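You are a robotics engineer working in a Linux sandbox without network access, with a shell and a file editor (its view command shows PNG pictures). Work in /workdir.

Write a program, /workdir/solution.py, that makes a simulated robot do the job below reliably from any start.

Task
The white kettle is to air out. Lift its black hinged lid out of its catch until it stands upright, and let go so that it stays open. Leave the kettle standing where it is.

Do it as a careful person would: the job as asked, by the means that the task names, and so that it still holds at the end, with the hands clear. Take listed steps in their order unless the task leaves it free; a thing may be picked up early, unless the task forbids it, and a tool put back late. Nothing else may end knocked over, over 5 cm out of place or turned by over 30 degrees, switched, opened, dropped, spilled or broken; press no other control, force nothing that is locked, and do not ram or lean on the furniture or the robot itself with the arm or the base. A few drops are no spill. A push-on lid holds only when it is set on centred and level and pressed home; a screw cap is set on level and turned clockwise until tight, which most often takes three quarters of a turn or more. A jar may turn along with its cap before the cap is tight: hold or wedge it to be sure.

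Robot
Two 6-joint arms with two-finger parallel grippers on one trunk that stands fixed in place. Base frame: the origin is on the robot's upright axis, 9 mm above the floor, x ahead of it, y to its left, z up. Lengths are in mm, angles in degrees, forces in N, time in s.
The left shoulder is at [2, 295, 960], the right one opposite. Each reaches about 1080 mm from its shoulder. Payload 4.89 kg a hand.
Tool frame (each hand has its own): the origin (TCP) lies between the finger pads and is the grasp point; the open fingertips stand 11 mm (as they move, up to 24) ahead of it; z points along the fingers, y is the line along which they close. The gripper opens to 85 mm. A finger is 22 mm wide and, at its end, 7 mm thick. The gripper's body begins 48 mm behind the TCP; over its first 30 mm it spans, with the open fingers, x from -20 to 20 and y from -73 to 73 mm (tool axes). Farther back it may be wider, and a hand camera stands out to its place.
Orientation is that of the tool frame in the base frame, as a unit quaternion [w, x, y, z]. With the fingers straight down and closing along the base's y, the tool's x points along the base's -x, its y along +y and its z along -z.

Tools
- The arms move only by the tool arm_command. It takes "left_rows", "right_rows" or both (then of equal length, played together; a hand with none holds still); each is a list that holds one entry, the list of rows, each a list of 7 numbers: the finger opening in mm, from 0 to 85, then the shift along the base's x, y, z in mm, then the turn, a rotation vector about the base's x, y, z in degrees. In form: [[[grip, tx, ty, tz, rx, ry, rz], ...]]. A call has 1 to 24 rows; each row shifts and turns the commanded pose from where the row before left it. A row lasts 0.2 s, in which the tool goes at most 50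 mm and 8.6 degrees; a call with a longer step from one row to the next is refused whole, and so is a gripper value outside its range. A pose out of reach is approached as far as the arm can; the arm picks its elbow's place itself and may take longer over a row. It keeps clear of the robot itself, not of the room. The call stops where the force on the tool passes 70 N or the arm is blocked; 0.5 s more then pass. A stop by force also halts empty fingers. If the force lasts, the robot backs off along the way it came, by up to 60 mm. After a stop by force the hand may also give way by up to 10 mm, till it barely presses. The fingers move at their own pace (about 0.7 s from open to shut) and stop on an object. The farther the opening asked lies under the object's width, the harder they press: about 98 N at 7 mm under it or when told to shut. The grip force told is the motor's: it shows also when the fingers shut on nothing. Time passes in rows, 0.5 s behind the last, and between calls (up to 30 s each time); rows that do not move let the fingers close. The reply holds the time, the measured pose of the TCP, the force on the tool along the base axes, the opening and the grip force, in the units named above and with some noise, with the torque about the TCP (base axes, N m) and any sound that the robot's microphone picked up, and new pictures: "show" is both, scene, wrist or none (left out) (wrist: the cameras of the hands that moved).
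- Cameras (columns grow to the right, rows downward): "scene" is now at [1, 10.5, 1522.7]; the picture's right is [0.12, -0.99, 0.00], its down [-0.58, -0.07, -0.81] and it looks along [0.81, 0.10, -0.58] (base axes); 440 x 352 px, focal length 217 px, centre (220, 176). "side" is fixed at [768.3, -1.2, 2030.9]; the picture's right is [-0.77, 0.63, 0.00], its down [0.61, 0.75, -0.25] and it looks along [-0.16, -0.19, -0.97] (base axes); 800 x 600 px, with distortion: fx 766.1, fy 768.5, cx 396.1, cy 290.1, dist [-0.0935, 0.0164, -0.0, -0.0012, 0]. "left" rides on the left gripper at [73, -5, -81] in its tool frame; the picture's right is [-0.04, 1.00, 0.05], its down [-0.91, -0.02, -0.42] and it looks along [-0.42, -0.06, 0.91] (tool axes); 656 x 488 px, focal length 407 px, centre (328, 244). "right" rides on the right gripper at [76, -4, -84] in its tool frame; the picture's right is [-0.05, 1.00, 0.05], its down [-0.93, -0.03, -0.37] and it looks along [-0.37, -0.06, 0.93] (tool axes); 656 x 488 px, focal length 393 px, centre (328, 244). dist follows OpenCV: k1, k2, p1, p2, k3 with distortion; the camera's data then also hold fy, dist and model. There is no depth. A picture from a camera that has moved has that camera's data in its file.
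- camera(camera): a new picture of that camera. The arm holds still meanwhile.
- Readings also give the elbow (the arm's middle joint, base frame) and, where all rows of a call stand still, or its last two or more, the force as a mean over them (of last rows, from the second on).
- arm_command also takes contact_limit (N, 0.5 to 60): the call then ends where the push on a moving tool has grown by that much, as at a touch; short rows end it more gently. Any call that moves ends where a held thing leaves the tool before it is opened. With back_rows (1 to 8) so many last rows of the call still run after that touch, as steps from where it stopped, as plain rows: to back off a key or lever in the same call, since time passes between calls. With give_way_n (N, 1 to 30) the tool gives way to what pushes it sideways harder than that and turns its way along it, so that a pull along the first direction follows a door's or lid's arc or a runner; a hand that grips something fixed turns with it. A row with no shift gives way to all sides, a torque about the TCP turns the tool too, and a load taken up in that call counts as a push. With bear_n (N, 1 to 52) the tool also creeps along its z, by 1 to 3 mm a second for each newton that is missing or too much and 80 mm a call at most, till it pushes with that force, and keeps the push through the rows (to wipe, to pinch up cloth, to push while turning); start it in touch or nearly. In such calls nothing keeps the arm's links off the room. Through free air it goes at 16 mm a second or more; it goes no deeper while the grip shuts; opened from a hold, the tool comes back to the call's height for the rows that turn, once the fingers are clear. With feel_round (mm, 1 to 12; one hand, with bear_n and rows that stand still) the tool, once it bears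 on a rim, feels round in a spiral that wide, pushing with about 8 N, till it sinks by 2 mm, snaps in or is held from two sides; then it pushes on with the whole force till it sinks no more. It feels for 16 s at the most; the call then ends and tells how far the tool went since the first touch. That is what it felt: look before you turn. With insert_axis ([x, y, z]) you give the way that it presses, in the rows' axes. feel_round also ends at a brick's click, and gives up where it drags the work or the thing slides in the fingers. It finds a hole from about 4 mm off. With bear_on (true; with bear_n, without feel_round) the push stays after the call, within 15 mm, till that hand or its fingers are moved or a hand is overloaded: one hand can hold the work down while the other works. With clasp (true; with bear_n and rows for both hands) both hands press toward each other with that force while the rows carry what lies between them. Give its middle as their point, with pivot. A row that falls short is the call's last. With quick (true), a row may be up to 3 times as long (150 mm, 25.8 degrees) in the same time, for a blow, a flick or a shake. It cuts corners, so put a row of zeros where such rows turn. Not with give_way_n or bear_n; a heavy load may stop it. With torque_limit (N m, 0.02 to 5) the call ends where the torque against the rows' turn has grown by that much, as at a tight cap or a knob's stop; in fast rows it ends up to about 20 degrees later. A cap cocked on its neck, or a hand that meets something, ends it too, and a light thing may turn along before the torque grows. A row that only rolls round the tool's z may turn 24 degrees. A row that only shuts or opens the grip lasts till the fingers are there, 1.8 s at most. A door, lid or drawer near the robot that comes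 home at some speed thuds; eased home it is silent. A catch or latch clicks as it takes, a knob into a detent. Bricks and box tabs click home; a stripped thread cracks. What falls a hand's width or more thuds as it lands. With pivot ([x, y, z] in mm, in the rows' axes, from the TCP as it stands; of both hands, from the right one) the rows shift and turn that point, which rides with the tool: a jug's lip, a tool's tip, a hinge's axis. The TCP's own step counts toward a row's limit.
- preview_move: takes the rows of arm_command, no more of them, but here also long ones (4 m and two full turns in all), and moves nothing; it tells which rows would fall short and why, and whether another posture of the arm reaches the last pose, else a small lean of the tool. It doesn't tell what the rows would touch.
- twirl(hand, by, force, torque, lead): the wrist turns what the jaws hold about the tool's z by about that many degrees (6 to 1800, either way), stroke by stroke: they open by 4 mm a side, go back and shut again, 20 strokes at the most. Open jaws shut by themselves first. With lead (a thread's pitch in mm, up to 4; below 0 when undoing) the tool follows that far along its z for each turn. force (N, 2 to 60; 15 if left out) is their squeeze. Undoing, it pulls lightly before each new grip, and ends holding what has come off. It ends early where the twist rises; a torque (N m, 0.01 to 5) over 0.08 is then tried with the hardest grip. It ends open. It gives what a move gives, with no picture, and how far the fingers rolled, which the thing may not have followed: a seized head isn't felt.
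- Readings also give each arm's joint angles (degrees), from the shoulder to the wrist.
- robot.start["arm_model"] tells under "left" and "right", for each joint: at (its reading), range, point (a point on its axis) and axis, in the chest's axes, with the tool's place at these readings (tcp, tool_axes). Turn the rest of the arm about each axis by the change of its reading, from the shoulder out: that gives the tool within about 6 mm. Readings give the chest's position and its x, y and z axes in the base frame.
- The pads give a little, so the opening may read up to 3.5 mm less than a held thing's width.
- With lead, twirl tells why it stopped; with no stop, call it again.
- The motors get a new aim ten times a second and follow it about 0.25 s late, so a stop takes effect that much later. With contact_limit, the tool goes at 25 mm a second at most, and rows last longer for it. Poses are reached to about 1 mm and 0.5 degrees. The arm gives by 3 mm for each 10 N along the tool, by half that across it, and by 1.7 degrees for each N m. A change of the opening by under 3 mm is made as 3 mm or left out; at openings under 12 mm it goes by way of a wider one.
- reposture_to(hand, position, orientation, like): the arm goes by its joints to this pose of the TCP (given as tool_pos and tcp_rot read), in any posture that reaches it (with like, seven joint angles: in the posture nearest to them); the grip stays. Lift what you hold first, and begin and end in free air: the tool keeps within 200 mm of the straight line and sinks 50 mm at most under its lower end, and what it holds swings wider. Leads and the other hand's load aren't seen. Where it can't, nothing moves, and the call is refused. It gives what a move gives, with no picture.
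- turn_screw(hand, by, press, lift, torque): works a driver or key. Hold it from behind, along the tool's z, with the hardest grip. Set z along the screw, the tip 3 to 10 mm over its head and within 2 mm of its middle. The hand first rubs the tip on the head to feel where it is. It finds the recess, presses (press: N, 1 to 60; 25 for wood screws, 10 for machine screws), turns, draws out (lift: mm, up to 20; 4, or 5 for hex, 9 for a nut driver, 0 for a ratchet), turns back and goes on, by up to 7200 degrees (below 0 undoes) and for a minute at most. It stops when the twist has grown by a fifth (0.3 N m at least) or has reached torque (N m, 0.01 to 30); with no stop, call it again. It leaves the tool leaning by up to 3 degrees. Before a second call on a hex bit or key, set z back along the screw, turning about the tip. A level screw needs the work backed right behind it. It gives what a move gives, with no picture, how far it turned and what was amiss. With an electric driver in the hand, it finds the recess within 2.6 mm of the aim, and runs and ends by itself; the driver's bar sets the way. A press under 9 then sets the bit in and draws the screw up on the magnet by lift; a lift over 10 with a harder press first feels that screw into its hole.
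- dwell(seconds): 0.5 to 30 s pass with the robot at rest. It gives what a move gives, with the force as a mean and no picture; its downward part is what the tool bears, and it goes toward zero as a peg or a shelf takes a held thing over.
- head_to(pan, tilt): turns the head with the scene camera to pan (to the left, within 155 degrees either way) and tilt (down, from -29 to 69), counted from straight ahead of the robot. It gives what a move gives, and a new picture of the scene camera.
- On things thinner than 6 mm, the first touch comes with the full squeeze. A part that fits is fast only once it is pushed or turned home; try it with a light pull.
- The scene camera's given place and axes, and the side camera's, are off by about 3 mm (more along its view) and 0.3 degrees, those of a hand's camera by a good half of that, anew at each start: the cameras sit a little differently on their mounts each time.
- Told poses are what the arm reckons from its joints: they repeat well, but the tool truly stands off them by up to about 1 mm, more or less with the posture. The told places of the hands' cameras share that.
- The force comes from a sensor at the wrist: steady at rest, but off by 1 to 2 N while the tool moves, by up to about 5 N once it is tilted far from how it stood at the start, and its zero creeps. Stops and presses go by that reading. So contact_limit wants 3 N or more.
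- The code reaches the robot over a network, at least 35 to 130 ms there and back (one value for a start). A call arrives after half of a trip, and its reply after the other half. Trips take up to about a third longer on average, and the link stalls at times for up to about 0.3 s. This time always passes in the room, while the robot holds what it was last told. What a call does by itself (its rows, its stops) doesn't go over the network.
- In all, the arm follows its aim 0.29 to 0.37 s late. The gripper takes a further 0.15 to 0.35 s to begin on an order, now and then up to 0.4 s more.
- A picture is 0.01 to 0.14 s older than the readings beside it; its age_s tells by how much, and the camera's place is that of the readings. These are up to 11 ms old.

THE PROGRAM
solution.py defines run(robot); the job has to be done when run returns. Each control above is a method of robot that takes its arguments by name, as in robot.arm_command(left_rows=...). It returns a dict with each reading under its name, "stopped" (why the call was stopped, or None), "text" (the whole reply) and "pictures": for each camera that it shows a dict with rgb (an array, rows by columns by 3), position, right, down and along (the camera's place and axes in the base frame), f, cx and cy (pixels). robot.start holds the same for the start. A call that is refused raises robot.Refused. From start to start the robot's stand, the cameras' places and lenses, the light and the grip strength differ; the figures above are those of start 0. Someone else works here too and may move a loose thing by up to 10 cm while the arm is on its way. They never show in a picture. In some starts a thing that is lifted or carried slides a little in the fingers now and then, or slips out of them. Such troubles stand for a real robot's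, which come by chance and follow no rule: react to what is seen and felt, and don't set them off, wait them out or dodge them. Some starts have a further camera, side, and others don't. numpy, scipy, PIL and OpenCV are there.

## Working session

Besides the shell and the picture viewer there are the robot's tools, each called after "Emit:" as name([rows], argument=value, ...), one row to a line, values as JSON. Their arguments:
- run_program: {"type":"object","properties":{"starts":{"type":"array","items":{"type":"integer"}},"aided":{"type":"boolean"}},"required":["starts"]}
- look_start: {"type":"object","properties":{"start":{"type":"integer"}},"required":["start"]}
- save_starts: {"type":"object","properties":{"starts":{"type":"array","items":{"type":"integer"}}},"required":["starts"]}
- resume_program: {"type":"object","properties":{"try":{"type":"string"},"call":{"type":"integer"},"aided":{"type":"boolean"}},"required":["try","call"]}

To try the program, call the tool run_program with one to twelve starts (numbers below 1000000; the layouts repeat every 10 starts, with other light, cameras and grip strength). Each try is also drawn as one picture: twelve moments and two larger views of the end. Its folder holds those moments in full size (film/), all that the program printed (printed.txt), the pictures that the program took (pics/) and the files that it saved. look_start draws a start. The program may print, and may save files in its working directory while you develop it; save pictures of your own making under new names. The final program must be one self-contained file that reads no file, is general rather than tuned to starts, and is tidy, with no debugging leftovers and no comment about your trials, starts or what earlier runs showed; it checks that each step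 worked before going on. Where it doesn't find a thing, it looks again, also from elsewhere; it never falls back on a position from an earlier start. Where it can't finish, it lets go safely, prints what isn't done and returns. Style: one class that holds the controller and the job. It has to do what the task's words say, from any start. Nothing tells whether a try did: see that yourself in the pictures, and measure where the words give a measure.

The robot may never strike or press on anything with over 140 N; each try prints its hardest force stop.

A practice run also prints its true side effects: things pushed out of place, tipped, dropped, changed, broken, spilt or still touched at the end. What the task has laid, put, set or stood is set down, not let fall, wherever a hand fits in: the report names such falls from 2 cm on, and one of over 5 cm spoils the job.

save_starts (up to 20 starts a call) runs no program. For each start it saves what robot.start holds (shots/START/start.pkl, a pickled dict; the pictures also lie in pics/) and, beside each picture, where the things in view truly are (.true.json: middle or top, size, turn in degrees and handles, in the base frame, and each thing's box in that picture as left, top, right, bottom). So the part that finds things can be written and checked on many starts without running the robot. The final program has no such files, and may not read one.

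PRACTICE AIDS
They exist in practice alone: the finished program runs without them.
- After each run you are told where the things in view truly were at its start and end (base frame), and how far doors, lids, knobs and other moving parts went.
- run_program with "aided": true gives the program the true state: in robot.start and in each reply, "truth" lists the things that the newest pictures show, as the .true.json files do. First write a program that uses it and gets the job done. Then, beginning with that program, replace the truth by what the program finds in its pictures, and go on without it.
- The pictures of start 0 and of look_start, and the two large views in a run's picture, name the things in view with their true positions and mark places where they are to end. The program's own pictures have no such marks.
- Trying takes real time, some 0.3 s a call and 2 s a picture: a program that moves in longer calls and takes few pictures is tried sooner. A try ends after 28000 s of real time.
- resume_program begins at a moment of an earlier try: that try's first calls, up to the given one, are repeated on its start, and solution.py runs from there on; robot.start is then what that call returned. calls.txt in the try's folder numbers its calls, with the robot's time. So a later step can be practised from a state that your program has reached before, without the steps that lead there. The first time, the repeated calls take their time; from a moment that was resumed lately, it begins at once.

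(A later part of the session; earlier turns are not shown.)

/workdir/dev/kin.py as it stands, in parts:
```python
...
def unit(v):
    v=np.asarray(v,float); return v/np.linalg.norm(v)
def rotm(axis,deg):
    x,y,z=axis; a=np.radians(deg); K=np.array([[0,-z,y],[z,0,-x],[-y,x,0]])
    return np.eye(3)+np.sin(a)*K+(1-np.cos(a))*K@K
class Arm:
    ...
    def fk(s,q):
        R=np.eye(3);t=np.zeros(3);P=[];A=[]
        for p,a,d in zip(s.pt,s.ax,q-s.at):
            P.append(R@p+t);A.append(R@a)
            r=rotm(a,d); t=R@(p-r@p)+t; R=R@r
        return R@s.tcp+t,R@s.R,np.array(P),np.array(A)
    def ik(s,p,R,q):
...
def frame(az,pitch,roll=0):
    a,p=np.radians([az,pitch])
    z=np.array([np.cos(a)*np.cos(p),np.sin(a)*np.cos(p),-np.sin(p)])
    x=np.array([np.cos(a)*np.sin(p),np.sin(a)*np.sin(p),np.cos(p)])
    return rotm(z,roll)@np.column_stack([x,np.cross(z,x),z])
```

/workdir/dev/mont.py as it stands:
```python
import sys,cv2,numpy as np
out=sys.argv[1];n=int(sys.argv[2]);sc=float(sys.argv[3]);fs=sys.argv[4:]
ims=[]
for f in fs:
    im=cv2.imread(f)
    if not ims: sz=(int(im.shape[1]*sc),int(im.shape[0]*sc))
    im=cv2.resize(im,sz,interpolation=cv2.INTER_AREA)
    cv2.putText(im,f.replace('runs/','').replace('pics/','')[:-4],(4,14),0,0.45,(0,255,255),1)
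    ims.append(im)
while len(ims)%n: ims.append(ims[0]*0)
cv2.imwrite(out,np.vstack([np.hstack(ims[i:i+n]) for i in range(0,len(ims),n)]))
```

View /workdir/dev/m.png

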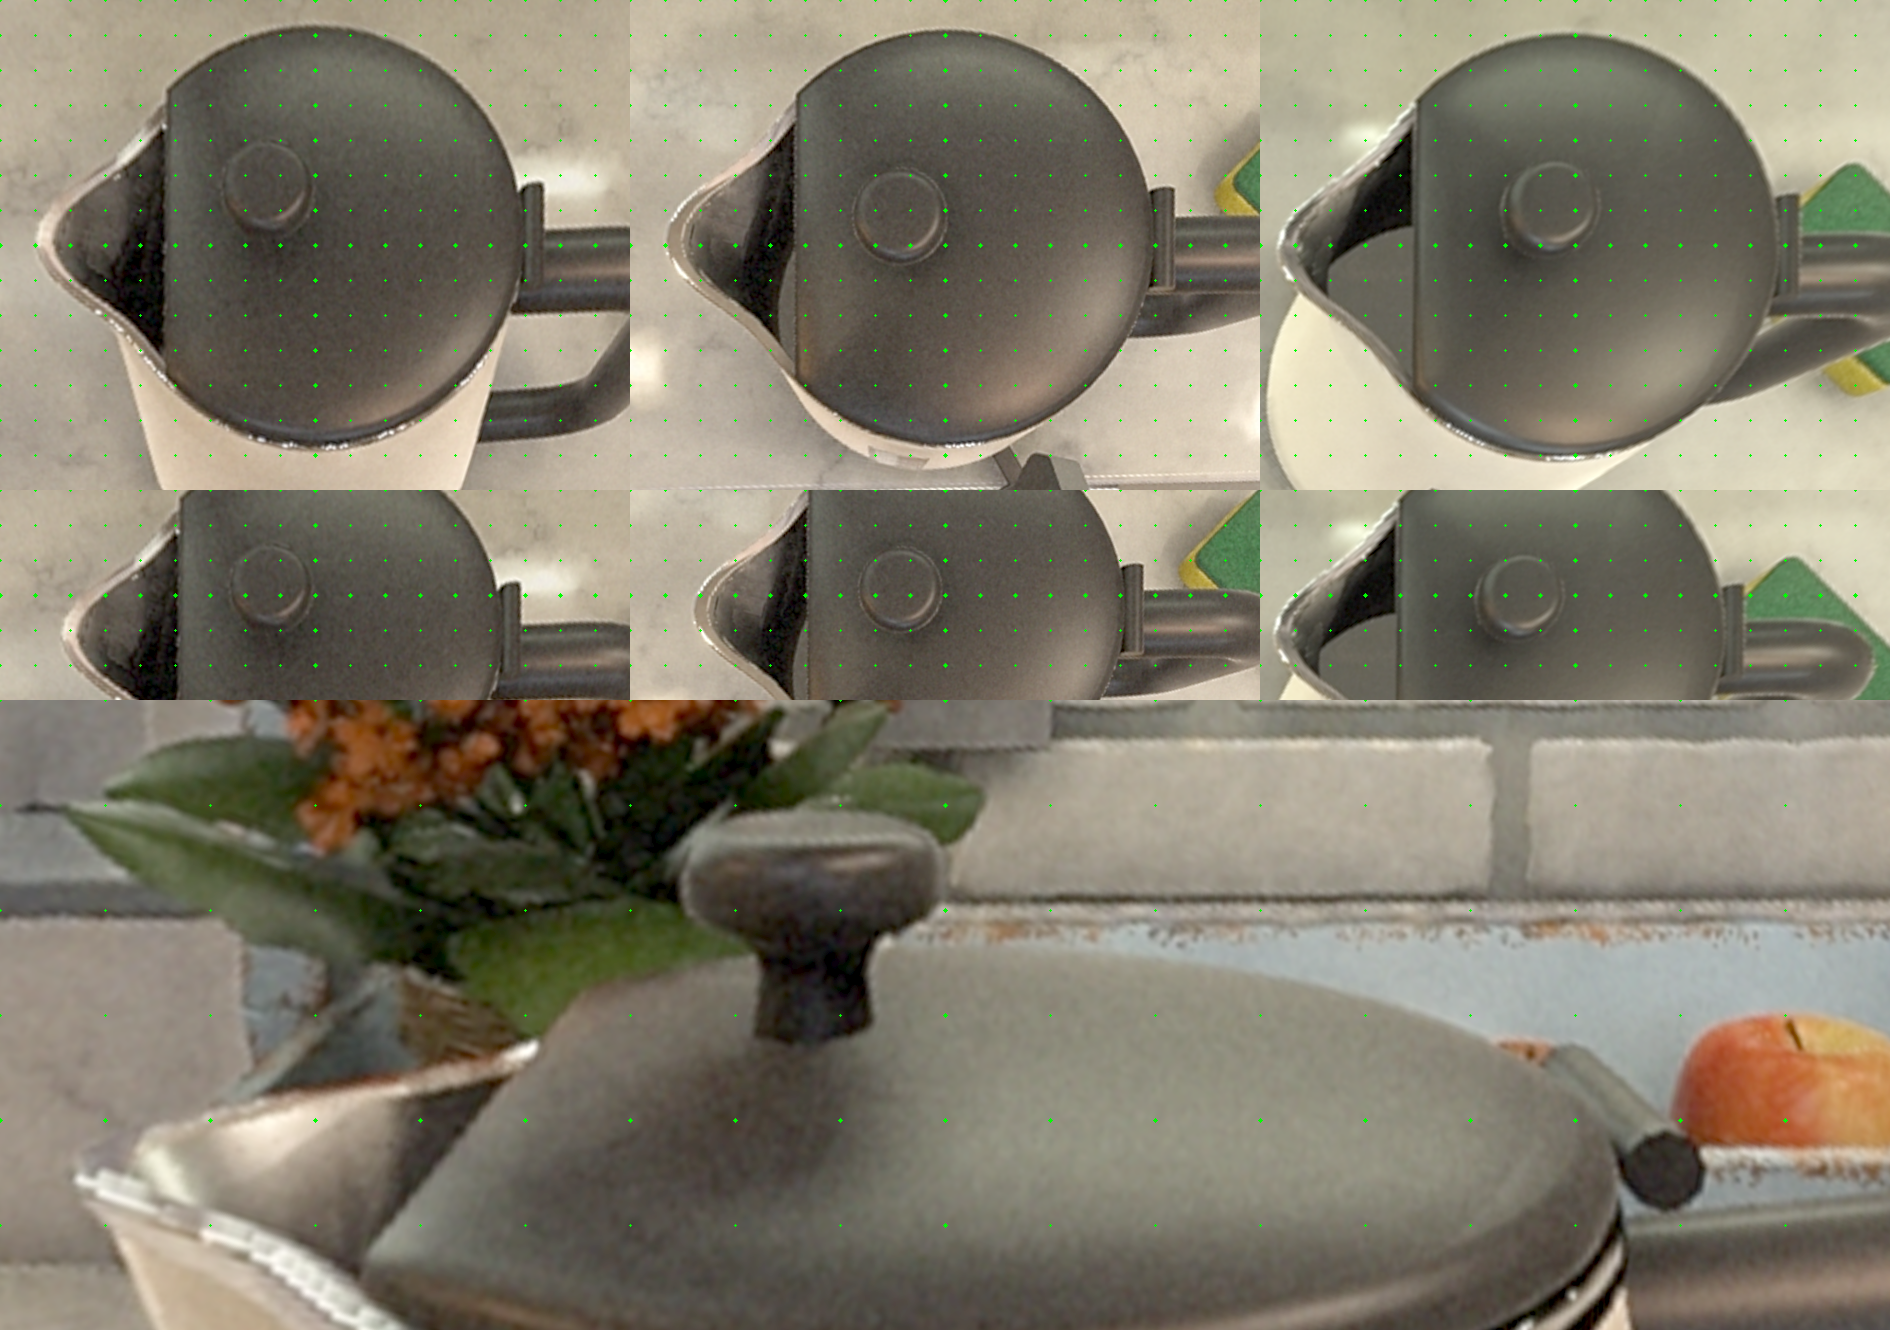

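```bash
cd /workdir && cat dev/kin.py > dev/base.py && cat >> dev/base.py <<'EOF'
np.set_printoptions(precision=1,suppress=True,linewidth=200)
class Dev:
    def __init__(s,robot):
        s.robot=robot;s.r=robot.start;s.arms={h:Arm(s.r,h) for h in('left','right')};s.grip={'left':85,'right':85}
    def pose(s,h):
        w,x,y,z=s.r[h+'_tcp_rot'];return np.array(s.r[h+'_tool_pos']),Rot.from_quat([x,y,z,w]).as_matrix()
    def q(s,h): return np.array(s.r[h+'_joint angles'])[s.arms[h].idx]
    def follow(s,h,poses,start=None,mm=40,deg=8,still=0,**kw):
        p,R=start or s.pose(h);rows=[]
        for p2,R2 in poses:
            rv=Rot.from_matrix(R2@R.T).as_rotvec(degrees=True);n=max(1,int(np.ceil(max(np.linalg.norm(p2-p)/mm,np.linalg.norm(rv)/deg))))
            rows+=[[s.grip[h],*map(float,(p2-p)/n),*map(float,rv/n)]]*n;p,R=p2,R2
        rows+=[[s.grip[h],0,0,0,0,0,0]]*still
        for i in range(0,len(rows),24):
            s.r=s.robot.arm_command(**{h+'_rows':[rows[i:i+24]]},**kw)
            if s.r['stopped']: print('STOP',s.r['stopped']);break
    def setgrip(s,h,g):
        s.grip[h]=g;s.r=s.robot.arm_command(**{h+'_rows':[[[g,0,0,0,0,0,0]]]})
    def goq(s,h,q):
        q0=s.q(h);n=int(np.abs(q-q0).max()/6)+1
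        s.follow(h,[s.arms[h].fk(q0+(q-q0)*t)[:2] for t in np.linspace(0,1,n+1)[1:]])
        print('goq',h,q,s.q(h))
    def plan(s,k,pv,ax):
        az0=np.degrees(np.arctan2(ax[1],ax[0]));best=None
        for h in s.arms:
          A=s.arms[h]
          for pitch in(30,40):
            for dl in(0,-15,15,-30,-45):
                R=frame(az0+dl,pitch);q=np.array([25,30,60,120,90,170 if h=='left' else -170.]);Q=[]
                for th in(0,28,56,84):
                    r=rotm(ax,th);q=A.ik(pv+r@(k-pv),r@R,q)
                    if q is None:break
                    Q.append(q)
                else:
                    Q=np.array(Q);m=min(((Q-A.rng[:,0]).min())*3,(A.rng[:,1]-Q).min()*3,Q[:,2].min()-20,70-np.abs(Q[:,4]-90).max(),30)-abs(dl)*.2
                    if best is None or m>best[0]:best=(m,h,R,Q,pitch,dl)
        return best
EOF
cp dev/base.py solution.py; cat >> solution.py <<'EOF'
def run(robot):
    s=Dev(robot);T=robot.start['truth'][0]
    k=np.array(T['handles'][0]);ax=unit(T['axis']);pv=np.array(T['pivot'])
    m,h,R,Q,pitch,dl=s.plan(k,pv,ax);print(m,h,pitch,dl,Q)
    o='left' if h=='right' else 'right'
    q=s.q(o);q[0]=-10;s.goq(o,q)
    pre=k-R[:,2]*70+[0,0,30];s.grip[h]=55
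    s.goq(h,s.arms[h].ik(pre-R[:,2]*80+[0,0,40],R,Q[0]))
    s.follow(h,[(pre,R)],show='wrist')
    g=k-R[:,2]*8+[0,0,2]
    s.follow(h,[(g,R)],mm=15,still=3,show='wrist');print(s.pose(h)[0]-g,s.r[h+'_force'])
    s.setgrip(h,19);s.follow(h,[],still=3,show='wrist');print(s.r['text'])
    arc=lambda th:(pv+rotm(ax,th)@(g-pv),rotm(ax,th)@R)
    t0=0
    for th in[1,2,3,4,5,6,8,10,13,16,20,30,40,50,60,70,76,80,82,84]:
        show=th in(3,6,10,20,50,84)
        s.follow(h,[arc(t) for t in np.linspace(t0,th,4)[1:]],start=arc(t0),still=3,**({'show':'wrist'} if show else {}));t0=th
        T=s.r['truth'][0] if show else {}
        print(th,s.r[h+'_force'],s.r[h+'_wrist_torque'],s.r[h+'_grip_width'],s.pose(h)[0]-arc(th)[0],T.get('now',''),T.get('pivot',''),[l for l in s.r['text'].split('\n') if not l.startswith(('left','right','chest','head','clock','truth','pic'))])
    s.setgrip(h,50)
    p,R2=s.pose(h)
    s.follow(h,[(p-R2[:,2]*100,R2)],mm=15,show='both');print(s.r['truth'],s.q(h))
EOF
```

```text
(no output)
```

Emit:
run_program(starts=[2], aided=true)

```text
start 2: the program ran to its end; ended at 61 s after 29 calls; force stops 0; side effects: none; picture: runs/003_start2/film.png
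truly, at the start (base frame, mm): kettle lid middle [840.0, -112.0, 1109.0], turned to -0.0 degrees (shut 0.0, open 82.0)
truly, at the end (base frame, mm): kettle lid middle [837.0, -153.0, 1167.0], turned to 81.9 degrees (shut 0.0, open 82.0); kettle middle [839.0, -131.0, 1008.0], turned -96.0 degrees; kettle switch middle [740.0, -144.0, 932.0], turned to 0.0 degrees (shut 0.0, open 14.0); sponge middle [882.0, -326.0, 927.0]; dishwasher start button middle [756.0, -286.0, 792.0], slid to -0.0 (shut 0.0, open 2.0); kitchen scale middle [895.0, -533.0, 919.0], turned -107.0 degrees
truly, parts that move: kettle lid turns from 0 (shut) to 82 (open) degrees: -0 at the start, -0 to 82 on the way, 81.9 at the end; kettle switch turns from 0 (shut) to 14 (open) degrees: -0 at the start, -0 to -0 on the way, 0 at the end; dishwasher program dial turns from 0 (shut) to 240 (open) degrees: 0 at the start, 0 to 0 on the way, 0 at the end; dishwasher power button slides from 0 (shut) to 2 (open) mm: -0 at the start, -0 to -0 on the way, -0 at the end; dishwasher start button slides from 0 (shut) to 2 (open) mm: -0 at the start, -0 to -0 on the way, -0 at the end
[-1.2, 1.6, 0.4] [-0.02, 0.16, 0.06] 23.5 [ 0.1  0.7 -1.5] 0.0 [835.0, -170.0, 1109.0] []
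4 [-1.4, 0.3, -4.8] [0.01, 0.13, 0.03] 23.5 [ 1.1  0.1 -2.4]   []
5 [-0.8, -0.6, -8.5] [0.0, 0.17, -0.01] 23.5 [ 1.1 -0.6 -2.7]   []
6 [-0.5, -1.0, -10.7] [0.07, 0.13, -0.01] 23.5 [ 1.2 -0.1 -3.6] 0.2 [835.0, -172.0, 1109.0] []
8 [-0.2, -0.7, -11.1] [0.09, 0.14, 0.02] 23.5 [ 1.2 -0.4 -3.9]   []
10 [-0.3, -0.7, -11.1] [0.1, 0.15, 0.05] 23.5 [ 2.  -0.  -3.4] 0.2 [835.0, -172.0, 1110.0] []
13 [0.5, 2.5, 1.2] [0.22, 0.08, 0.09] 23.5 [0.6 1.5 3.7]   []
16 [0.9, 2.9, 1.0] [0.19, 0.08, 0.05] 23.5 [0.2 0.9 3.9]   []
20 [0.5, 2.9, 1.9] [0.16, 0.03, 0.05] 23.5 [0.2 1.5 3.5] 17.1 [834.0, -167.0, 1110.0] []
30 [1.2, 3.3, 1.3] [0.2, 0.19, -0.02] 23.5 [0.1 1.3 3.8]   []
40 [1.1, 3.1, 2.6] [0.24, 0.11, -0.01] 23.5 [0.3 1.2 4.4]   []
50 [3.0, 2.3, 4.5] [0.18, 0.08, 0.04] 23.5 [-0.1  1.4  4.7] 52.9 [835.0, -160.0, 1109.0] []
60 [3.4, -0.5, 3.9] [-0.02, 0.06, 0.08] 23.5 [ 0.1 -0.3  3.4]   []
70 [0.5, -0.8, 3.8] [-0.01, 0.27, 0.03] 23.5 [-0.4  0.3  1.7]   []
76 [-1.0, -0.7, 3.8] [0.05, 0.02, 0.13] 23.5 [-0.9 -0.2  0.6]   []
80 [0.9, 1.0, 4.4] [-0.11, 0.06, 0.18] 23.5 [-0.3  0.9  0.3]   []
82 [1.1, 1.1, 3.5] [-0.15, 0.25, 0.13] 23.5 [-0.1  0.5  0.5]   []
84 [0.6, 1.0, 5.8] [-0.05, 0.05, 0.16] 23.5 [0.2 0.7 0.8] 82.0 [836.0, -165.0, 1110.0] []
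[{'name': 'kettle lid', 'centre': [837.0, -153.0, 1167.0], 'handles': [[834.0, -174.0, 1186.0]], 'moves': 'turns', 'axis': [0.99, -0.11, 0.0], 'pivot': [835.0, -161.0, 1109.0], 'now': 81.9, 'shut_open': [0.0, 82.0]}, {'name': 'kettle', 'centre': [839.0, -131.0, 1008.0], 'size': [219.0, 156.0, 196.0], 'yaw': -96.0, 'tilt': 0, 'foot_top_z': [910.0, 1106.0], 'handles': [[828.0, -224.0, 1024.0]]}, {'name': 'kettle switch', 'centre': [740.0, -144.0, 932.0], 'handles': [[736.0, -146.0, 936.0]], 'moves': 'turns', 'axis': [0.4, -0.92, 0.0], 'pivot': [776.0, -128.0, 932.0], 'now': 0.0, 'shut_open': [0.0, 14.0]}, {'name': 'sponge', 'centre': [882.0, -326.0, 927.0], 'corners': [[936.0, -319.0, 940.0], [897.0, -274.0, 914.0], [829.0, -332.0, 914.0], [868.0, -378.0, 928.0]], 'top_z': 942.0}, {'name': 'dishwasher start button', 'centre': [756.0, -286.0, 792.0], 'handles': [[754.0, -285.0, 792.0]], 'moves': 'slides', 'axis': [1.0, -0.07, 0.0], 'now': -0.0, 'shut_open': [0.0, 2.0]}, {'name': 'kitchen scale', 'centre': [895.0, -533.0, 919.0], 'size': [170.0, 220.0, 18.0], 'yaw': -107.0, 'tilt': 0, 'foot_top_z': [910.0, 928.0]}] [-12.1  21.4 107.9 214.   43.4 -98.4]
```

```bash
cd /workdir && head -32 runs/003_start2/printed.txt | grep -v -E '^(left|chest|head)'; python3 dev/mont.py dev/m.png 4 0.7 $(ls runs/003_start2/pics/*right.png | grep -v 000_) $(ls runs/003_start2/pics/*side.png | grep -v 000_)
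```

```text
30.0 right 40 0 [[  18.5   32.5   72.9  152.9  107.9 -164.3]
 [  10.8   27.1   80.5  162.8   85.4 -148.4]
 [   2.6   26.5   87.8  180.9   64.8 -127.8]
 [  -3.7   32.9   90.4  208.4   51.6  -97.7]]
goq left [-10.    0.3  57.8  58.2  90.   28.8] [-10.    0.3  57.8  58.1  90.   28.7]
goq right [  23.1   16.5   71.4  134.2  111.2 -161. ] [  23.2   16.6   71.2  134.1  111.6 -160.7]
[-0.2 -0.  -0.3] [-0.3, -0.6, 0.8]
clock: 18.0
right_tool_pos: [834.8, -95.2, 1141.7]
right_tcp_rot: [0.018, 0.905, -0.039, 0.424]
right_force: [-2.3, -0.8, 3.5]
right_mean force: [-2.58, -0.94, 3.49]
right_wrist_torque: [0.05, 0.06, 0.06]
right_grip_width: 23.5
right_gripper_force: 25.7
right_joint angles: [18.7, 31.4, 0.0, 73.5, 152.6, 107.9, -164.4]
right_elbow: [267.2, -342.1, 1322.9]
right joints allow a turn about the tool's z of: [340.0, -10.0]
1 [-1.7, 1.8, 2.4] [-0.09, 0.03, 0.1] 23.5 [-0.   0.6  0.5]   []
2 [-2.1, 1.4, 0.8] [-0.07, 0.06, 0.08] 23.5 [ 0.   1.  -0.7]   []
```

View /workdir/dev/m.png

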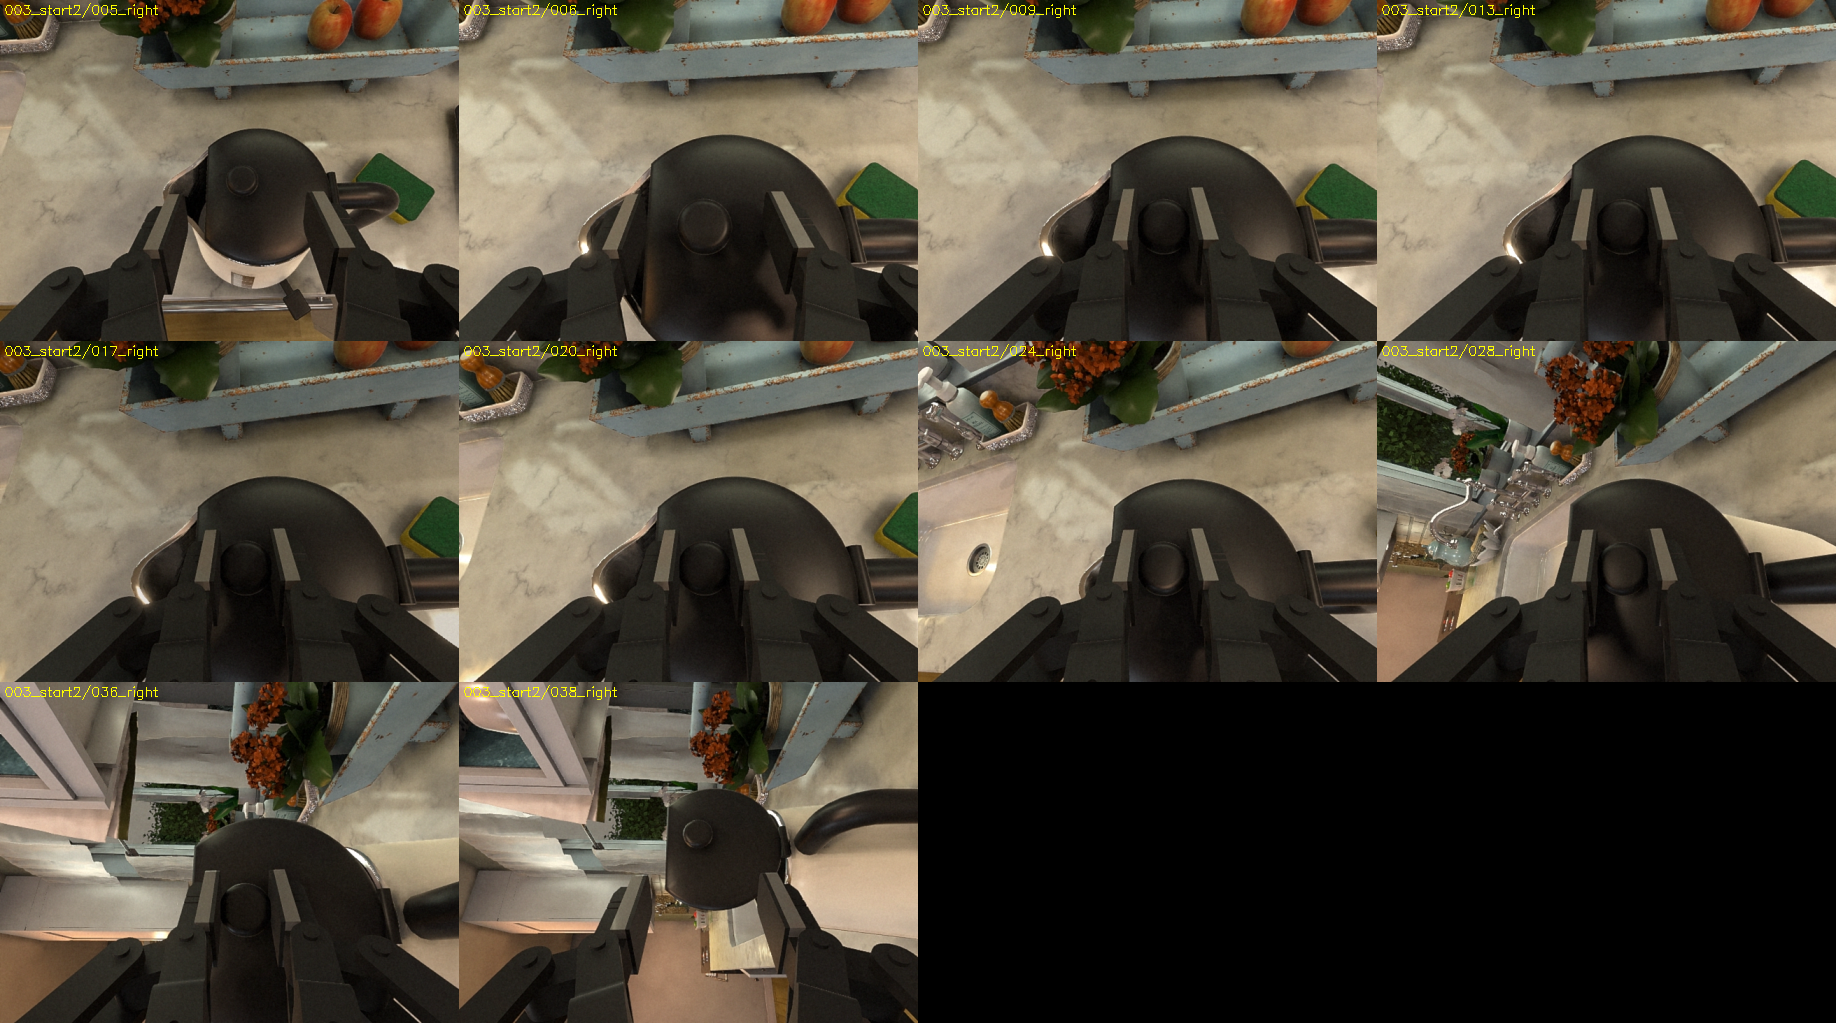

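```bash
cd /workdir && cp dev/base.py solution.py; cat >> solution.py <<'EOF'
def run(robot):
    s=Dev(robot);T=robot.start['truth'][0]
    k=np.array(T['handles'][0]);ax=unit(T['axis']);pv=np.array(T['pivot'])
    m,h,R,Q,pitch,dl=s.plan(k,pv,ax)
    o='left' if h=='right' else 'right'
    q=s.q(o);q[0]=-10;s.goq(o,q)
    pre=k-R[:,2]*70+[0,0,30];s.grip[h]=50
    s.goq(h,s.arms[h].ik(pre-R[:,2]*80+[0,0,20],R,Q[0]))
    s.follow(h,[(pre,R)])
    g=k-R[:,2]*8+[0,0,2]
    s.follow(h,[(g,R)],mm=15,still=3);f0=np.array(s.r[h+'_mean force'])
    s.setgrip(h,17);s.follow(h,[],still=3);print(h,pitch,dl,s.r[h+'_grip_width'],s.r[h+'_gripper_force'],np.array(s.r[h+'_mean force'])-f0)
    L=[];mx=0
    for i in range(14):
        s.r=robot.arm_command(**{h+'_rows':[[[17,0,0,1.5,0,0,0]]+[[17,0,0,0,0,0,0]]*2]})
        f=np.array(s.r[h+'_mean force'])-f0;L.append('%.1f:%.1f'%(s.pose(h)[0][2]-g[2],-f[2]))
        ex=[l for l in s.r['text'].split('\n') if not l.startswith(('left','right','chest','head','clock','truth','pic'))]
        if ex:L.append(str(ex))
        mx=max(mx,-f[2])
        if mx>4 and -f[2]<mx*.4:break
    T=robot.camera(camera=h)['truth'][0]
    print(*L,'| now',T['now'],np.array(T['pivot'])-pv)
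    if T['now']<2:
        s.follow(h,[(g,R)],mm=4);s.setgrip(h,50);return
    arc=lambda th:(pv+rotm(ax,th)@(g-pv),rotm(ax,th)@R)
    th=[20,40,55,65,72][int(k[0]+k[1])%5]
    s.follow(h,[arc(t) for t in np.arange(T['now']+2,th,3)])
    a=robot.camera(camera=h)['truth'][0]['now']
    s.setgrip(h,70);robot.dwell(seconds=3)
    print('let go at',a,'->',robot.camera(camera=h)['truth'][0]['now'])
EOF
```

```text
(no output)
```

Emit:
run_program(starts=[0,1,2,3,4,5,6,7,8,9], aided=true)

```text
start 0: the program ran to its end; ended at 38 s after 23 calls; force stops 0; side effects: the hand isn't clear of kettle lid; picture: runs/004_start0/film.png
truly, at the start (base frame, mm): kettle lid middle [893.0, -104.0, 1105.0], turned to -0.0 degrees (shut 0.0, open 82.0)
truly, at the end (base frame, mm): kettle lid middle [894.0, -102.0, 1105.0], turned to -0.0 degrees (shut 0.0, open 82.0); kettle middle [874.0, -121.0, 1004.0], turned -135.0 degrees; kettle switch middle [789.0, -71.0, 928.0], turned to 0.0 degrees (shut 0.0, open 14.0); sponge middle [923.0, -325.0, 923.0]; red kalanchoe middle [1185.0, -35.0, 1062.0], turned -93.0 degrees; wooden trug middle [1211.0, -204.0, 1040.0], turned -93.0 degrees; dishwasher program dial middle [808.0, 10.0, 793.0], turned to 0.0 degrees (shut 0.0, open 240.0); mug middle [1144.0, -98.0, 1454.0], turned -83.0 degrees; apple middle [1210.0, -272.0, 987.0], turned -93.0 degrees; dishwasher start button middle [801.0, -280.0, 787.0], slid to -0.0 (shut 0.0, open 2.0); mug middle [1141.0, -265.0, 1454.0], turned -89.0 degrees
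truly, parts that move: kettle lid turns from 0 (shut) to 82 (open) degrees: -0 at the start, -0 to 0.1 on the way, -0 at the end; kettle switch turns from 0 (shut) to 14 (open) degrees: -0 at the start, -0 to -0 on the way, 0 at the end; dishwasher program dial turns from 0 (shut) to 240 (open) degrees: 0 at the start, 0 to 0 on the way, 0 at the end; dishwasher power button slides from 0 (shut) to 2 (open) mm: -0 at the start, -0 to -0 on the way, -0 at the end; dishwasher start button slides from 0 (shut) to 2 (open) mm: -0 at the start, -0 to -0 on the way, -0 at the end
goq right [-10.  -14.9  75.9  61.1  90.   17.6] [-10.  -14.8  75.8  60.9  90.   17.5]
goq left [ 12.7  28.5  67.6 151.8  62.8 162.7] [ 12.8  28.5  67.6 152.   62.9 162.6]
left 30 0 22.7 53.5 [-2.9  0.5 -0.1]
0.3:2.0 0.5:7.0 1.3:11.7 3.3:13.2 4.9:13.5 5.6:13.4 7.6:13.4 9.3:13.4 10.3:13.4 12.1:13.2 13.6:13.3 15.1:13.4 17.0:13.4 17.7:13.4 | now 0.1 [ 2. -1. 16.]

start 1: the program ran to its end; ended at 40 s after 24 calls; force stops 0; side effects: kettle lid is still touched; picture: runs/004_start1/film.png
truly, at the start (base frame, mm): kettle lid middle [913.0, 4.0, 1107.0], turned to -0.0 degrees (shut 0.0, open 82.0)
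truly, at the end (base frame, mm): kettle lid middle [910.0, 25.0, 1116.0], turned to 0.0 degrees (shut 0.0, open 82.0); kettle middle [914.0, 13.0, 1012.0], turned -83.0 degrees; kettle switch middle [822.0, -11.0, 930.0], turned to -0.0 degrees (shut 0.0, open 14.0); red kalanchoe middle [1201.0, 2.0, 1064.0], turned -92.0 degrees; dishwasher program dial middle [824.0, 41.0, 796.0], turned to 0.0 degrees (shut 0.0, open 240.0); dishwasher power button middle [835.0, 111.0, 790.0], slid to -0.0 (shut 0.0, open 2.0); sponge middle [974.0, -297.0, 925.0]; mug middle [1176.0, -59.0, 1457.0], turned -111.0 degrees; wooden trug middle [1230.0, -167.0, 1043.0], turned -92.0 degrees; apple middle [1229.0, -235.0, 990.0], turned -92.0 degrees
truly, parts that move: kettle lid turns from 0 (shut) to 82 (open) degrees: -0 at the start, -0 to 0.1 on the way, 0 at the end; kettle switch turns from 0 (shut) to 14 (open) degrees: -0 at the start, -0 to -0 on the way, -0 at the end; dishwasher program dial turns from 0 (shut) to 240 (open) degrees: 0 at the start, 0 to 0 on the way, 0 at the end; dishwasher power button slides from 0 (shut) to 2 (open) mm: -0 at the start, -0 to -0 on the way, -0 at the end; dishwasher start button slides from 0 (shut) to 2 (open) mm: -0 at the start, -0 to -0 on the way, -0 at the end
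goq left [-10.  -12.6  71.4  58.9  90.   18.6] [-10.1 -12.8  71.6  59.1  89.9  18.4]
goq right [  32.4   34.8   56.9  144.8  123.8 -157.3] [  32.4   34.7   57.2  145.1  123.6 -157.5]
right 30 -15 23.7 26.6 [1.3 0.9 3.3]
1.5:-0.1 1.6:3.1 1.9:8.8 3.3:10.8 4.8:10.9 6.3:11.2 7.6:11.4 9.2:11.7 10.7:11.8 12.2:11.8 13.8:11.8 14.8:12.4 16.8:12.7 18.1:12.8 | now 0.1 [ 0.  7. -3.]

start 2: the program ran to its end; ended at 37 s after 21 calls; force stops 0; side effects: none; picture: runs/004_start2/film.png
truly, at the start (base frame, mm): kettle lid middle [840.0, -112.0, 1109.0], turned to -0.0 degrees (shut 0.0, open 82.0)
truly, at the end (base frame, mm): kettle lid middle [842.0, -97.0, 1112.0], turned to 2.9 degrees (shut 0.0, open 82.0); kettle middle [839.0, -125.0, 1008.0], turned -95.0 degrees; kettle switch middle [741.0, -140.0, 932.0], turned to 0.0 degrees (shut 0.0, open 14.0); sponge middle [882.0, -326.0, 927.0]; red kalanchoe middle [1143.0, -45.0, 1066.0], turned -94.0 degrees; wooden trug middle [1167.0, -214.0, 1044.0], turned -94.0 degrees; mug middle [1114.0, -123.0, 1458.0], turned -46.0 degrees; dishwasher program dial middle [766.0, 4.0, 798.0], turned to 0.0 degrees (shut 0.0, open 240.0); apple middle [1165.0, -282.0, 991.0], turned -94.0 degrees; dishwasher power button middle [780.0, 74.0, 792.0], slid to -0.0 (shut 0.0, open 2.0); dishwasher start button middle [756.0, -286.0, 792.0], slid to -0.0 (shut 0.0, open 2.0)
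truly, parts that move: kettle lid turns from 0 (shut) to 82 (open) degrees: -0 at the start, -0 to 15.2 on the way, 2.9 at the end; kettle switch turns from 0 (shut) to 14 (open) degrees: -0 at the start, -0 to -0 on the way, 0 at the end; dishwasher program dial turns from 0 (shut) to 240 (open) degrees: 0 at the start, 0 to 0 on the way, 0 at the end; dishwasher power button slides from 0 (shut) to 2 (open) mm: -0 at the start, -0 to -0 on the way, -0 at the end; dishwasher start button slides from 0 (shut) to 2 (open) mm: -0 at the start, -0 to -0 on the way, -0 at the end
goq left [-10.    0.3  57.8  58.2  90.   28.8] [-10.    0.3  57.8  58.1  90.   28.7]
goq right [  23.1   16.4   74.3  137.2  111.2 -161. ] [  23.2   16.6   74.2  137.1  111.6 -160.8]
right 40 0 23.5 32.1 [1.4 2.7 2.1]
1.6:-0.5 2.0:3.6 2.1:9.4 3.2:11.6 5.0:11.6 6.2:11.5 8.4:12.0 17.1:0.4 | now 8.2 [1. 7. 1.]
let go at 15.2 -> 2.9

start 3: the program ran to its end; ended at 36 s after 23 calls; force stops 0; side effects: the hand isn't clear of kettle lid; picture: runs/004_start3/film.png
truly, at the start (base frame, mm): kettle lid middle [942.0, -44.0, 1106.0], turned to -0.0 degrees (shut 0.0, open 82.0)
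truly, at the end (base frame, mm): kettle lid middle [942.0, -43.0, 1106.0], turned to -0.0 degrees (shut 0.0, open 82.0); kettle middle [925.0, -65.0, 1005.0], turned -126.0 degrees; kettle switch middle [833.0, -27.0, 930.0], turned to 0.0 degrees (shut 0.0, open 14.0); red kalanchoe middle [1163.0, 19.0, 1063.0], turned -89.0 degrees; wooden trug middle [1200.0, -148.0, 1042.0], turned -89.0 degrees; apple middle [1203.0, -216.0, 987.0], turned -89.0 degrees; sponge middle [927.0, -341.0, 924.0]; mug middle [1184.0, -27.0, 1456.0], turned -60.0 degrees; dishwasher program dial middle [784.0, 40.0, 795.0], turned to 0.0 degrees (shut 0.0, open 240.0); mug middle [1143.0, -188.0, 1456.0], turned -149.0 degrees; apple middle [1224.0, -301.0, 988.0], turned -19.0 degrees; dishwasher start button middle [796.0, -250.0, 789.0], slid to -0.0 (shut 0.0, open 2.0)
truly, parts that move: kettle lid turns from 0 (shut) to 82 (open) degrees: -0 at the start, -0 to 0.1 on the way, -0 at the end; kettle switch turns from 0 (shut) to 14 (open) degrees: -0 at the start, -0 to -0 on the way, 0 at the end; dishwasher program dial turns from 0 (shut) to 240 (open) degrees: 0 at the start, 0 to 0 on the way, 0 at the end; dishwasher power button slides from 0 (shut) to 2 (open) mm: -0 at the start, -0 to -0 on the way, -0 at the end; dishwasher start button slides from 0 (shut) to 2 (open) mm: -0 at the start, -0 to -0 on the way, -0 at the end
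goq right [-10.  -14.3  79.8  65.5  90.   19.7] [-10.  -14.2  79.6  65.2  89.9  19.4]
goq left [ 10.6  29.4  66.3 153.1  68.1 166.6] [ 10.5  29.4  66.4 153.1  68.  166.5]
left 30 0 23.5 55.6 [-0.3  0.1  0. ]
0.8:2.2 1.1:6.6 2.3:10.4 4.0:11.0 5.1:10.9 6.5:11.1 8.1:11.3 9.5:11.3 11.5:11.4 12.8:11.1 14.4:10.7 15.8:10.6 16.9:11.1 18.4:11.4 | now 0.1 [ 0.  0. 18.]

start 4: the program ran to its end; ended at 40 s after 23 calls; force stops 0; side effects: the hand isn't clear of kettle lid; picture: runs/004_start4/film.png
truly, at the start (base frame, mm): kettle lid middle [912.0, 84.0, 1117.0], turned to -0.0 degrees (shut 0.0, open 82.0)
truly, at the end (base frame, mm): kettle lid middle [910.0, 84.0, 1117.0], turned to -0.0 degrees (shut 0.0, open 82.0); kettle middle [901.0, 58.0, 1016.0], turned -108.0 degrees; kettle switch middle [802.0, 65.0, 940.0], turned to 0.0 degrees (shut 0.0, open 14.0); red kalanchoe middle [1167.0, 110.0, 1074.0], turned -87.0 degrees; dishwasher program dial middle [787.0, 114.0, 805.0], turned to 0.0 degrees (shut 0.0, open 240.0); wooden trug middle [1211.0, -55.0, 1052.0], turned -87.0 degrees; mug middle [1144.0, 81.0, 1466.0], turned -69.0 degrees; sponge middle [935.0, -222.0, 934.0]; apple middle [1217.0, -123.0, 1001.0], turned -87.0 degrees
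truly, parts that move: kettle lid turns from 0 (shut) to 82 (open) degrees: -0 at the start, -0 to 0.1 on the way, -0 at the end; kettle switch turns from 0 (shut) to 14 (open) degrees: -0 at the start, -0 to -0 on the way, 0 at the end; dishwasher program dial turns from 0 (shut) to 240 (open) degrees: 0 at the start, 0 to 0 on the way, 0 at the end; dishwasher power button slides from 0 (shut) to 2 (open) mm: -0 at the start, -0 to -0 on the way, -0 at the end
goq right [-10.   -0.7  62.   61.2  90.1  29.2] [-10.2  -0.8  62.1  61.2  89.7  28.9]
goq left [ -0.1  17.7  81.3 154.2  61.3 161.6] [ -0.1  17.5  81.3 154.   61.5 161.5]
left 30 -15 22.8 52.4 [ 0.5 -0.6  3.2]
1.6:-1.0 1.6:2.1 2.1:6.0 2.2:10.0 4.0:12.8 5.5:13.0 7.5:13.0 8.3:13.2 10.1:13.2 11.2:12.9 13.1:13.1 14.0:13.0 15.9:13.0 17.8:13.1 | now 0.1 [ 2.  0. 15.]

start 5: the program ran to its end; ended at 36 s after 22 calls; force stops 0; side effects: the hand isn't clear of kettle lid; picture: runs/004_start5/film.png
truly, at the start (base frame, mm): kettle lid middle [898.0, 42.0, 1115.0], turned to -0.0 degrees (shut 0.0, open 82.0)
truly, at the end (base frame, mm): kettle lid middle [895.0, 52.0, 1115.0], turned to -0.0 degrees (shut 0.0, open 82.0); kettle middle [880.0, 29.0, 1014.0], turned -124.0 degrees; kettle switch middle [786.0, 62.0, 938.0], turned to 0.0 degrees (shut 0.0, open 14.0); red kalanchoe middle [1174.0, 156.0, 1072.0], turned -84.0 degrees; sponge middle [935.0, -201.0, 933.0]; wooden trug middle [1227.0, -6.0, 1050.0], turned -84.0 degrees; dishwasher program dial middle [794.0, 141.0, 803.0], turned to 0.0 degrees (shut 0.0, open 240.0); apple middle [1236.0, -74.0, 995.0], turned -84.0 degrees; dishwasher start button middle [834.0, -147.0, 797.0], slid to -0.0 (shut 0.0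, open 2.0); mug middle [1213.0, 59.0, 1464.0], turned -33.0 degrees
truly, parts that move: kettle lid turns from 0 (shut) to 82 (open) degrees: -0 at the start, -0 to 0.1 on the way, -0 at the end; kettle switch turns from 0 (shut) to 14 (open) degrees: -0 at the start, -0 to -0 on the way, 0 at the end; dishwasher program dial turns from 0 (shut) to 240 (open) degrees: 0 at the start, 0 to 0 on the way, 0 at the end; dishwasher power button slides from 0 (shut) to 2 (open) mm: -0 at the start, -0 to -0 on the way, -0 at the end; dishwasher start button slides from 0 (shut) to 2 (open) mm: -0 at the start, -0 to -0 on the way, -0 at the end
goq right [-10.  -11.1  76.   64.9  90.   22.1] [-10.  -10.9  75.8  64.7  90.1  22.3]
goq left [ -0.8  20.6  76.8 148.1  52.1 153.3] [ -0.8  20.5  76.7 147.6  52.2 153.3]
left 30 -15 23.5 36.7 [2.3 1.4 1.8]
0.3:2.2 0.5:6.4 1.7:10.6 3.4:11.1 4.7:11.1 6.2:11.2 7.6:11.2 8.7:10.9 10.8:11.1 12.0:11.0 13.6:11.2 15.4:11.1 19.6:1.9 ['stopped in row 3 (left hand): the held thing left the tool; the commanded pose is now the measured one'] | now -0.0 [-6. 12.  0.]

start 6: the program ran to its end; ended at 47 s after 27 calls; force stops 0; side effects: none; picture: runs/004_start6/film.png
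truly, at the start (base frame, mm): kettle lid middle [923.0, 11.0, 1121.0], turned to -0.0 degrees (shut 0.0, open 82.0)
truly, at the end (base frame, mm): kettle lid middle [919.0, 16.0, 1124.0], turned to 2.8 degrees (shut 0.0, open 82.0); kettle middle [935.0, -6.0, 1021.0], turned -54.0 degrees; kettle switch middle [871.0, -83.0, 945.0], turned to 0.0 degrees (shut 0.0, open 14.0); red kalanchoe middle [1196.0, 3.0, 1078.0], turned -94.0 degrees; mug middle [1166.0, -41.0, 1471.0], turned -78.0 degrees; wooden trug middle [1220.0, -167.0, 1057.0], turned -94.0 degrees; sponge middle [952.0, -284.0, 939.0]; mug middle [1166.0, -209.0, 1471.0], turned -70.0 degrees; apple middle [1217.0, -235.0, 1004.0], turned -94.0 degrees; dishwasher program dial middle [819.0, 53.0, 810.0], turned to 0.0 degrees (shut 0.0, open 240.0); tea bowl middle [1263.0, -125.0, 1464.0], turned -145.0 degrees; dishwasher power button middle [833.0, 122.0, 804.0], slid to -0.0 (shut 0.0, open 2.0); hand towel middle [1198.0, 105.0, 1538.0], its own corners [[1093.0, 162.0, 1367.0], [1311.0, 66.0, 1361.0], [1304.0, 68.0, 1388.0], [1088.0, 159.0, 1403.0]], 8% lying open
truly, parts that move: kettle lid turns from 0 (shut) to 82 (open) degrees: -0 at the start, -0 to 57.2 on the way, 2.8 at the end; kettle switch turns from 0 (shut) to 14 (open) degrees: -0 at the start, -0 to -0 on the way, 0 at the end; dishwasher program dial turns from 0 (shut) to 240 (open) degrees: 0 at the start, 0 to 0 on the way, 0 at the end; dishwasher power button slides from 0 (shut) to 2 (open) mm: -0 at the start, -0 to -0 on the way, -0 at the end; dishwasher start button slides from 0 (shut) to 2 (open) mm: -0 at the start, -0 to -0 on the way, -0 at the end
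goq left [-10.  -14.3  77.3  63.   90.   18.8] [-10.  -14.4  77.3  63.   90.   18.7]
goq right [  26.6   28.1   66.1  152.5  107.7 -169.4] [  26.7   28.2   65.9  152.3  108.  -169.3]
right 30 -30 23.7 38.8 [0.1 0.2 2.9]
1.1:1.0 1.4:6.0 2.5:8.0 4.9:6.0 6.1:7.0 7.6:7.1 8.5:7.4 10.0:7.4 12.5:7.1 13.6:6.7 15.1:6.7 16.1:6.9 17.8:6.8 19.8:6.2 | now 12.8 [-3.  4.  3.]
let go at 57.2 -> 2.8

start 7: the program ran to its end; ended at 44 s after 27 calls; force stops 0; side effects: none; picture: runs/004_start7/film.png
truly, at the start (base frame, mm): kettle lid middle [872.0, 113.0, 1115.0], turned to -0.0 degrees (shut 0.0, open 82.0)
truly, at the end (base frame, mm): kettle lid middle [875.0, 117.0, 1118.0], turned to 2.8 degrees (shut 0.0, open 82.0); kettle middle [857.0, 96.0, 1014.0], turned -128.0 degrees; kettle switch middle [766.0, 136.0, 938.0], turned to 0.0 degrees (shut 0.0, open 14.0); mug middle [1107.0, 78.0, 1464.0], turned -121.0 degrees; red kalanchoe middle [1147.0, 113.0, 1072.0], turned -89.0 degrees; dishwasher program dial middle [768.0, 128.0, 803.0], turned to 0.0 degrees (shut 0.0, open 240.0); sponge middle [933.0, -234.0, 932.0]; wooden trug middle [1187.0, -53.0, 1050.0], turned -89.0 degrees
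truly, parts that move: kettle lid turns from 0 (shut) to 82 (open) degrees: -0 at the start, -0 to 66 on the way, 2.8 at the end; kettle switch turns from 0 (shut) to 14 (open) degrees: -0 at the start, -0 to -0 on the way, 0 at the end; dishwasher program dial turns from 0 (shut) to 240 (open) degrees: 0 at the start, 0 to 0 on the way, 0 at the end; dishwasher power button slides from 0 (shut) to 2 (open) mm: -0 at the start, -0 to -0 on the way, -0 at the end
goq right [-10.   -3.2  60.1  56.8  90.   25.5] [-10.   -3.3  60.3  56.9  90.   25.4]
goq left [ -5.5  13.4  86.4 150.9  52.7 153.9] [ -5.5  13.4  86.3 150.7  52.5 153.7]
left 30 0 23.7 43.6 [ 0.9 -0.3  2.6]
1.4:1.5 1.8:6.7 5.0:5.1 5.2:5.3 7.1:6.3 7.9:6.6 10.0:5.7 10.8:5.7 12.9:6.2 14.8:5.7 15.8:5.8 17.9:5.2 19.1:4.5 20.2:4.8 | now 12.5 [3. 4. 3.]
let go at 66.0 -> 2.8

start 8: the program ran to its end; ended at 38 s after 24 calls; force stops 0; side effects: the hand isn't clear of kettle lid; picture: runs/004_start8/film.png
truly, at the start (base frame, mm): kettle lid middle [912.0, 18.0, 1112.0], turned to -0.0 degrees (shut 0.0, open 82.0)
truly, at the end (base frame, mm): kettle lid middle [910.0, 18.0, 1112.0], turned to -0.0 degrees (shut 0.0, open 82.0); kettle middle [922.0, -8.0, 1011.0], turned -64.0 degrees; kettle switch middle [846.0, -71.0, 935.0], turned to 0.0 degrees (shut 0.0, open 14.0); red kalanchoe middle [1172.0, 110.0, 1069.0], turned -84.0 degrees; sponge middle [938.0, -257.0, 929.0]; dishwasher program dial middle [792.0, 96.0, 800.0], turned to 0.0 degrees (shut 0.0, open 240.0); wooden trug middle [1224.0, -53.0, 1047.0], turned -84.0 degrees; dishwasher power button middle [794.0, 167.0, 794.0], slid to -0.0 (shut 0.0, open 2.0); apple middle [1232.0, -120.0, 993.0], turned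 -84.0 degrees; mug middle [1163.0, 74.0, 1461.0], turned -55.0 degrees
truly, parts that move: kettle lid turns from 0 (shut) to 82 (open) degrees: -0 at the start, -0 to 0.1 on the way, -0 at the end; kettle switch turns from 0 (shut) to 14 (open) degrees: -0 at the start, -0 to -0 on the way, 0 at the end; dishwasher program dial turns from 0 (shut) to 240 (open) degrees: 0 at the start, 0 to 0 on the way, 0 at the end; dishwasher power button slides from 0 (shut) to 2 (open) mm: -0 at the start, -0 to -0 on the way, -0 at the end; dishwasher start button slides from 0 (shut) to 2 (open) mm: -0 at the start, -0 to -0 on the way, -0 at the end
goq left [-10.  -12.2  69.5  57.3  90.   18.4] [-10.1 -12.1  69.3  57.1  90.   18.1]
goq right [  32.1   32.9   59.6  147.   120.6 -160. ] [  32.1   32.9   59.5  146.7  120.5 -160. ]
right 30 -30 23.0 49.9 [-1.4 -0.1  3.1]
1.9:-1.9 1.9:1.6 2.1:6.3 2.3:9.8 3.9:12.4 5.6:12.6 6.5:12.5 8.9:13.0 10.5:12.9 11.2:12.8 13.1:12.8 14.1:12.9 15.9:12.8 17.7:12.6 | now 0.1 [ 2.  1. 14.]

start 9: the program ran to its end; ended at 47 s after 27 calls; force stops 0; side effects: the hand isn't clear of kettle lid; picture: runs/004_start9/film.png
truly, at the start (base frame, mm): kettle lid middle [904.0, 82.0, 1107.0], turned to -0.0 degrees (shut 0.0, open 82.0)
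truly, at the end (base frame, mm): kettle lid middle [899.0, 44.0, 1165.0], turned to 81.8 degrees (shut 0.0, open 82.0); kettle middle [901.0, 65.0, 1006.0], turned -95.0 degrees; kettle switch middle [802.0, 50.0, 930.0], turned to 0.0 degrees (shut 0.0, open 14.0); sponge middle [962.0, -150.0, 925.0]; mug middle [1155.0, -8.0, 1456.0], turned -113.0 degrees; wooden trug middle [1226.0, 53.0, 1042.0], turned -83.0 degrees; apple middle [1236.0, -14.0, 989.0], turned -83.0 degrees; red kalanchoe middle [1172.0, 215.0, 1064.0], turned -83.0 degrees; mug middle [1147.0, 173.0, 1456.0], turned -132.0 degrees; dishwasher program dial middle [792.0, 196.0, 795.0], turned to 0.0 degrees (shut 0.0, open 240.0); kitchen scale middle [1043.0, -298.0, 917.0], turned -83.0 degrees
truly, parts that move: kettle lid turns from 0 (shut) to 82 (open) degrees: -0 at the start, -0 to 81.8 on the way, 81.8 at the end; kettle switch turns from 0 (shut) to 14 (open) degrees: -0 at the start, -0 to -0 on the way, 0 at the end; dishwasher program dial turns from 0 (shut) to 240 (open) degrees: 0 at the start, 0 to 0 on the way, 0 at the end; dishwasher start button slides from 0 (shut) to 2 (open) mm: -0 at the start, -0 to -0 on the way, -0 at the end; dishwasher power button slides from 0 (shut) to 2 (open) mm: -0 at the start, -0 to -0 on the way, -0 at the end
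goq left [-10.  -13.5  79.1  65.6  90.1   5.8] [-10.1 -13.5  79.   65.4  90.    5.7]
goq right [  31.    33.1   60.3  151.6  108.7 -168.8] [  30.9   33.2   60.2  151.3  108.6 -168.6]
right 30 15 23.2 39.9 [-0.4  0.1 -0.1]
0.4:2.2 0.4:6.3 3.7:10.1 4.0:7.6 5.4:9.3 6.8:9.2 7.9:8.8 10.0:9.1 11.2:8.5 13.1:8.4 14.5:8.2 15.7:8.4 17.7:7.9 19.1:7.9 | now 12.5 [1. 6. 3.]
let go at 79.2 -> 81.8
```

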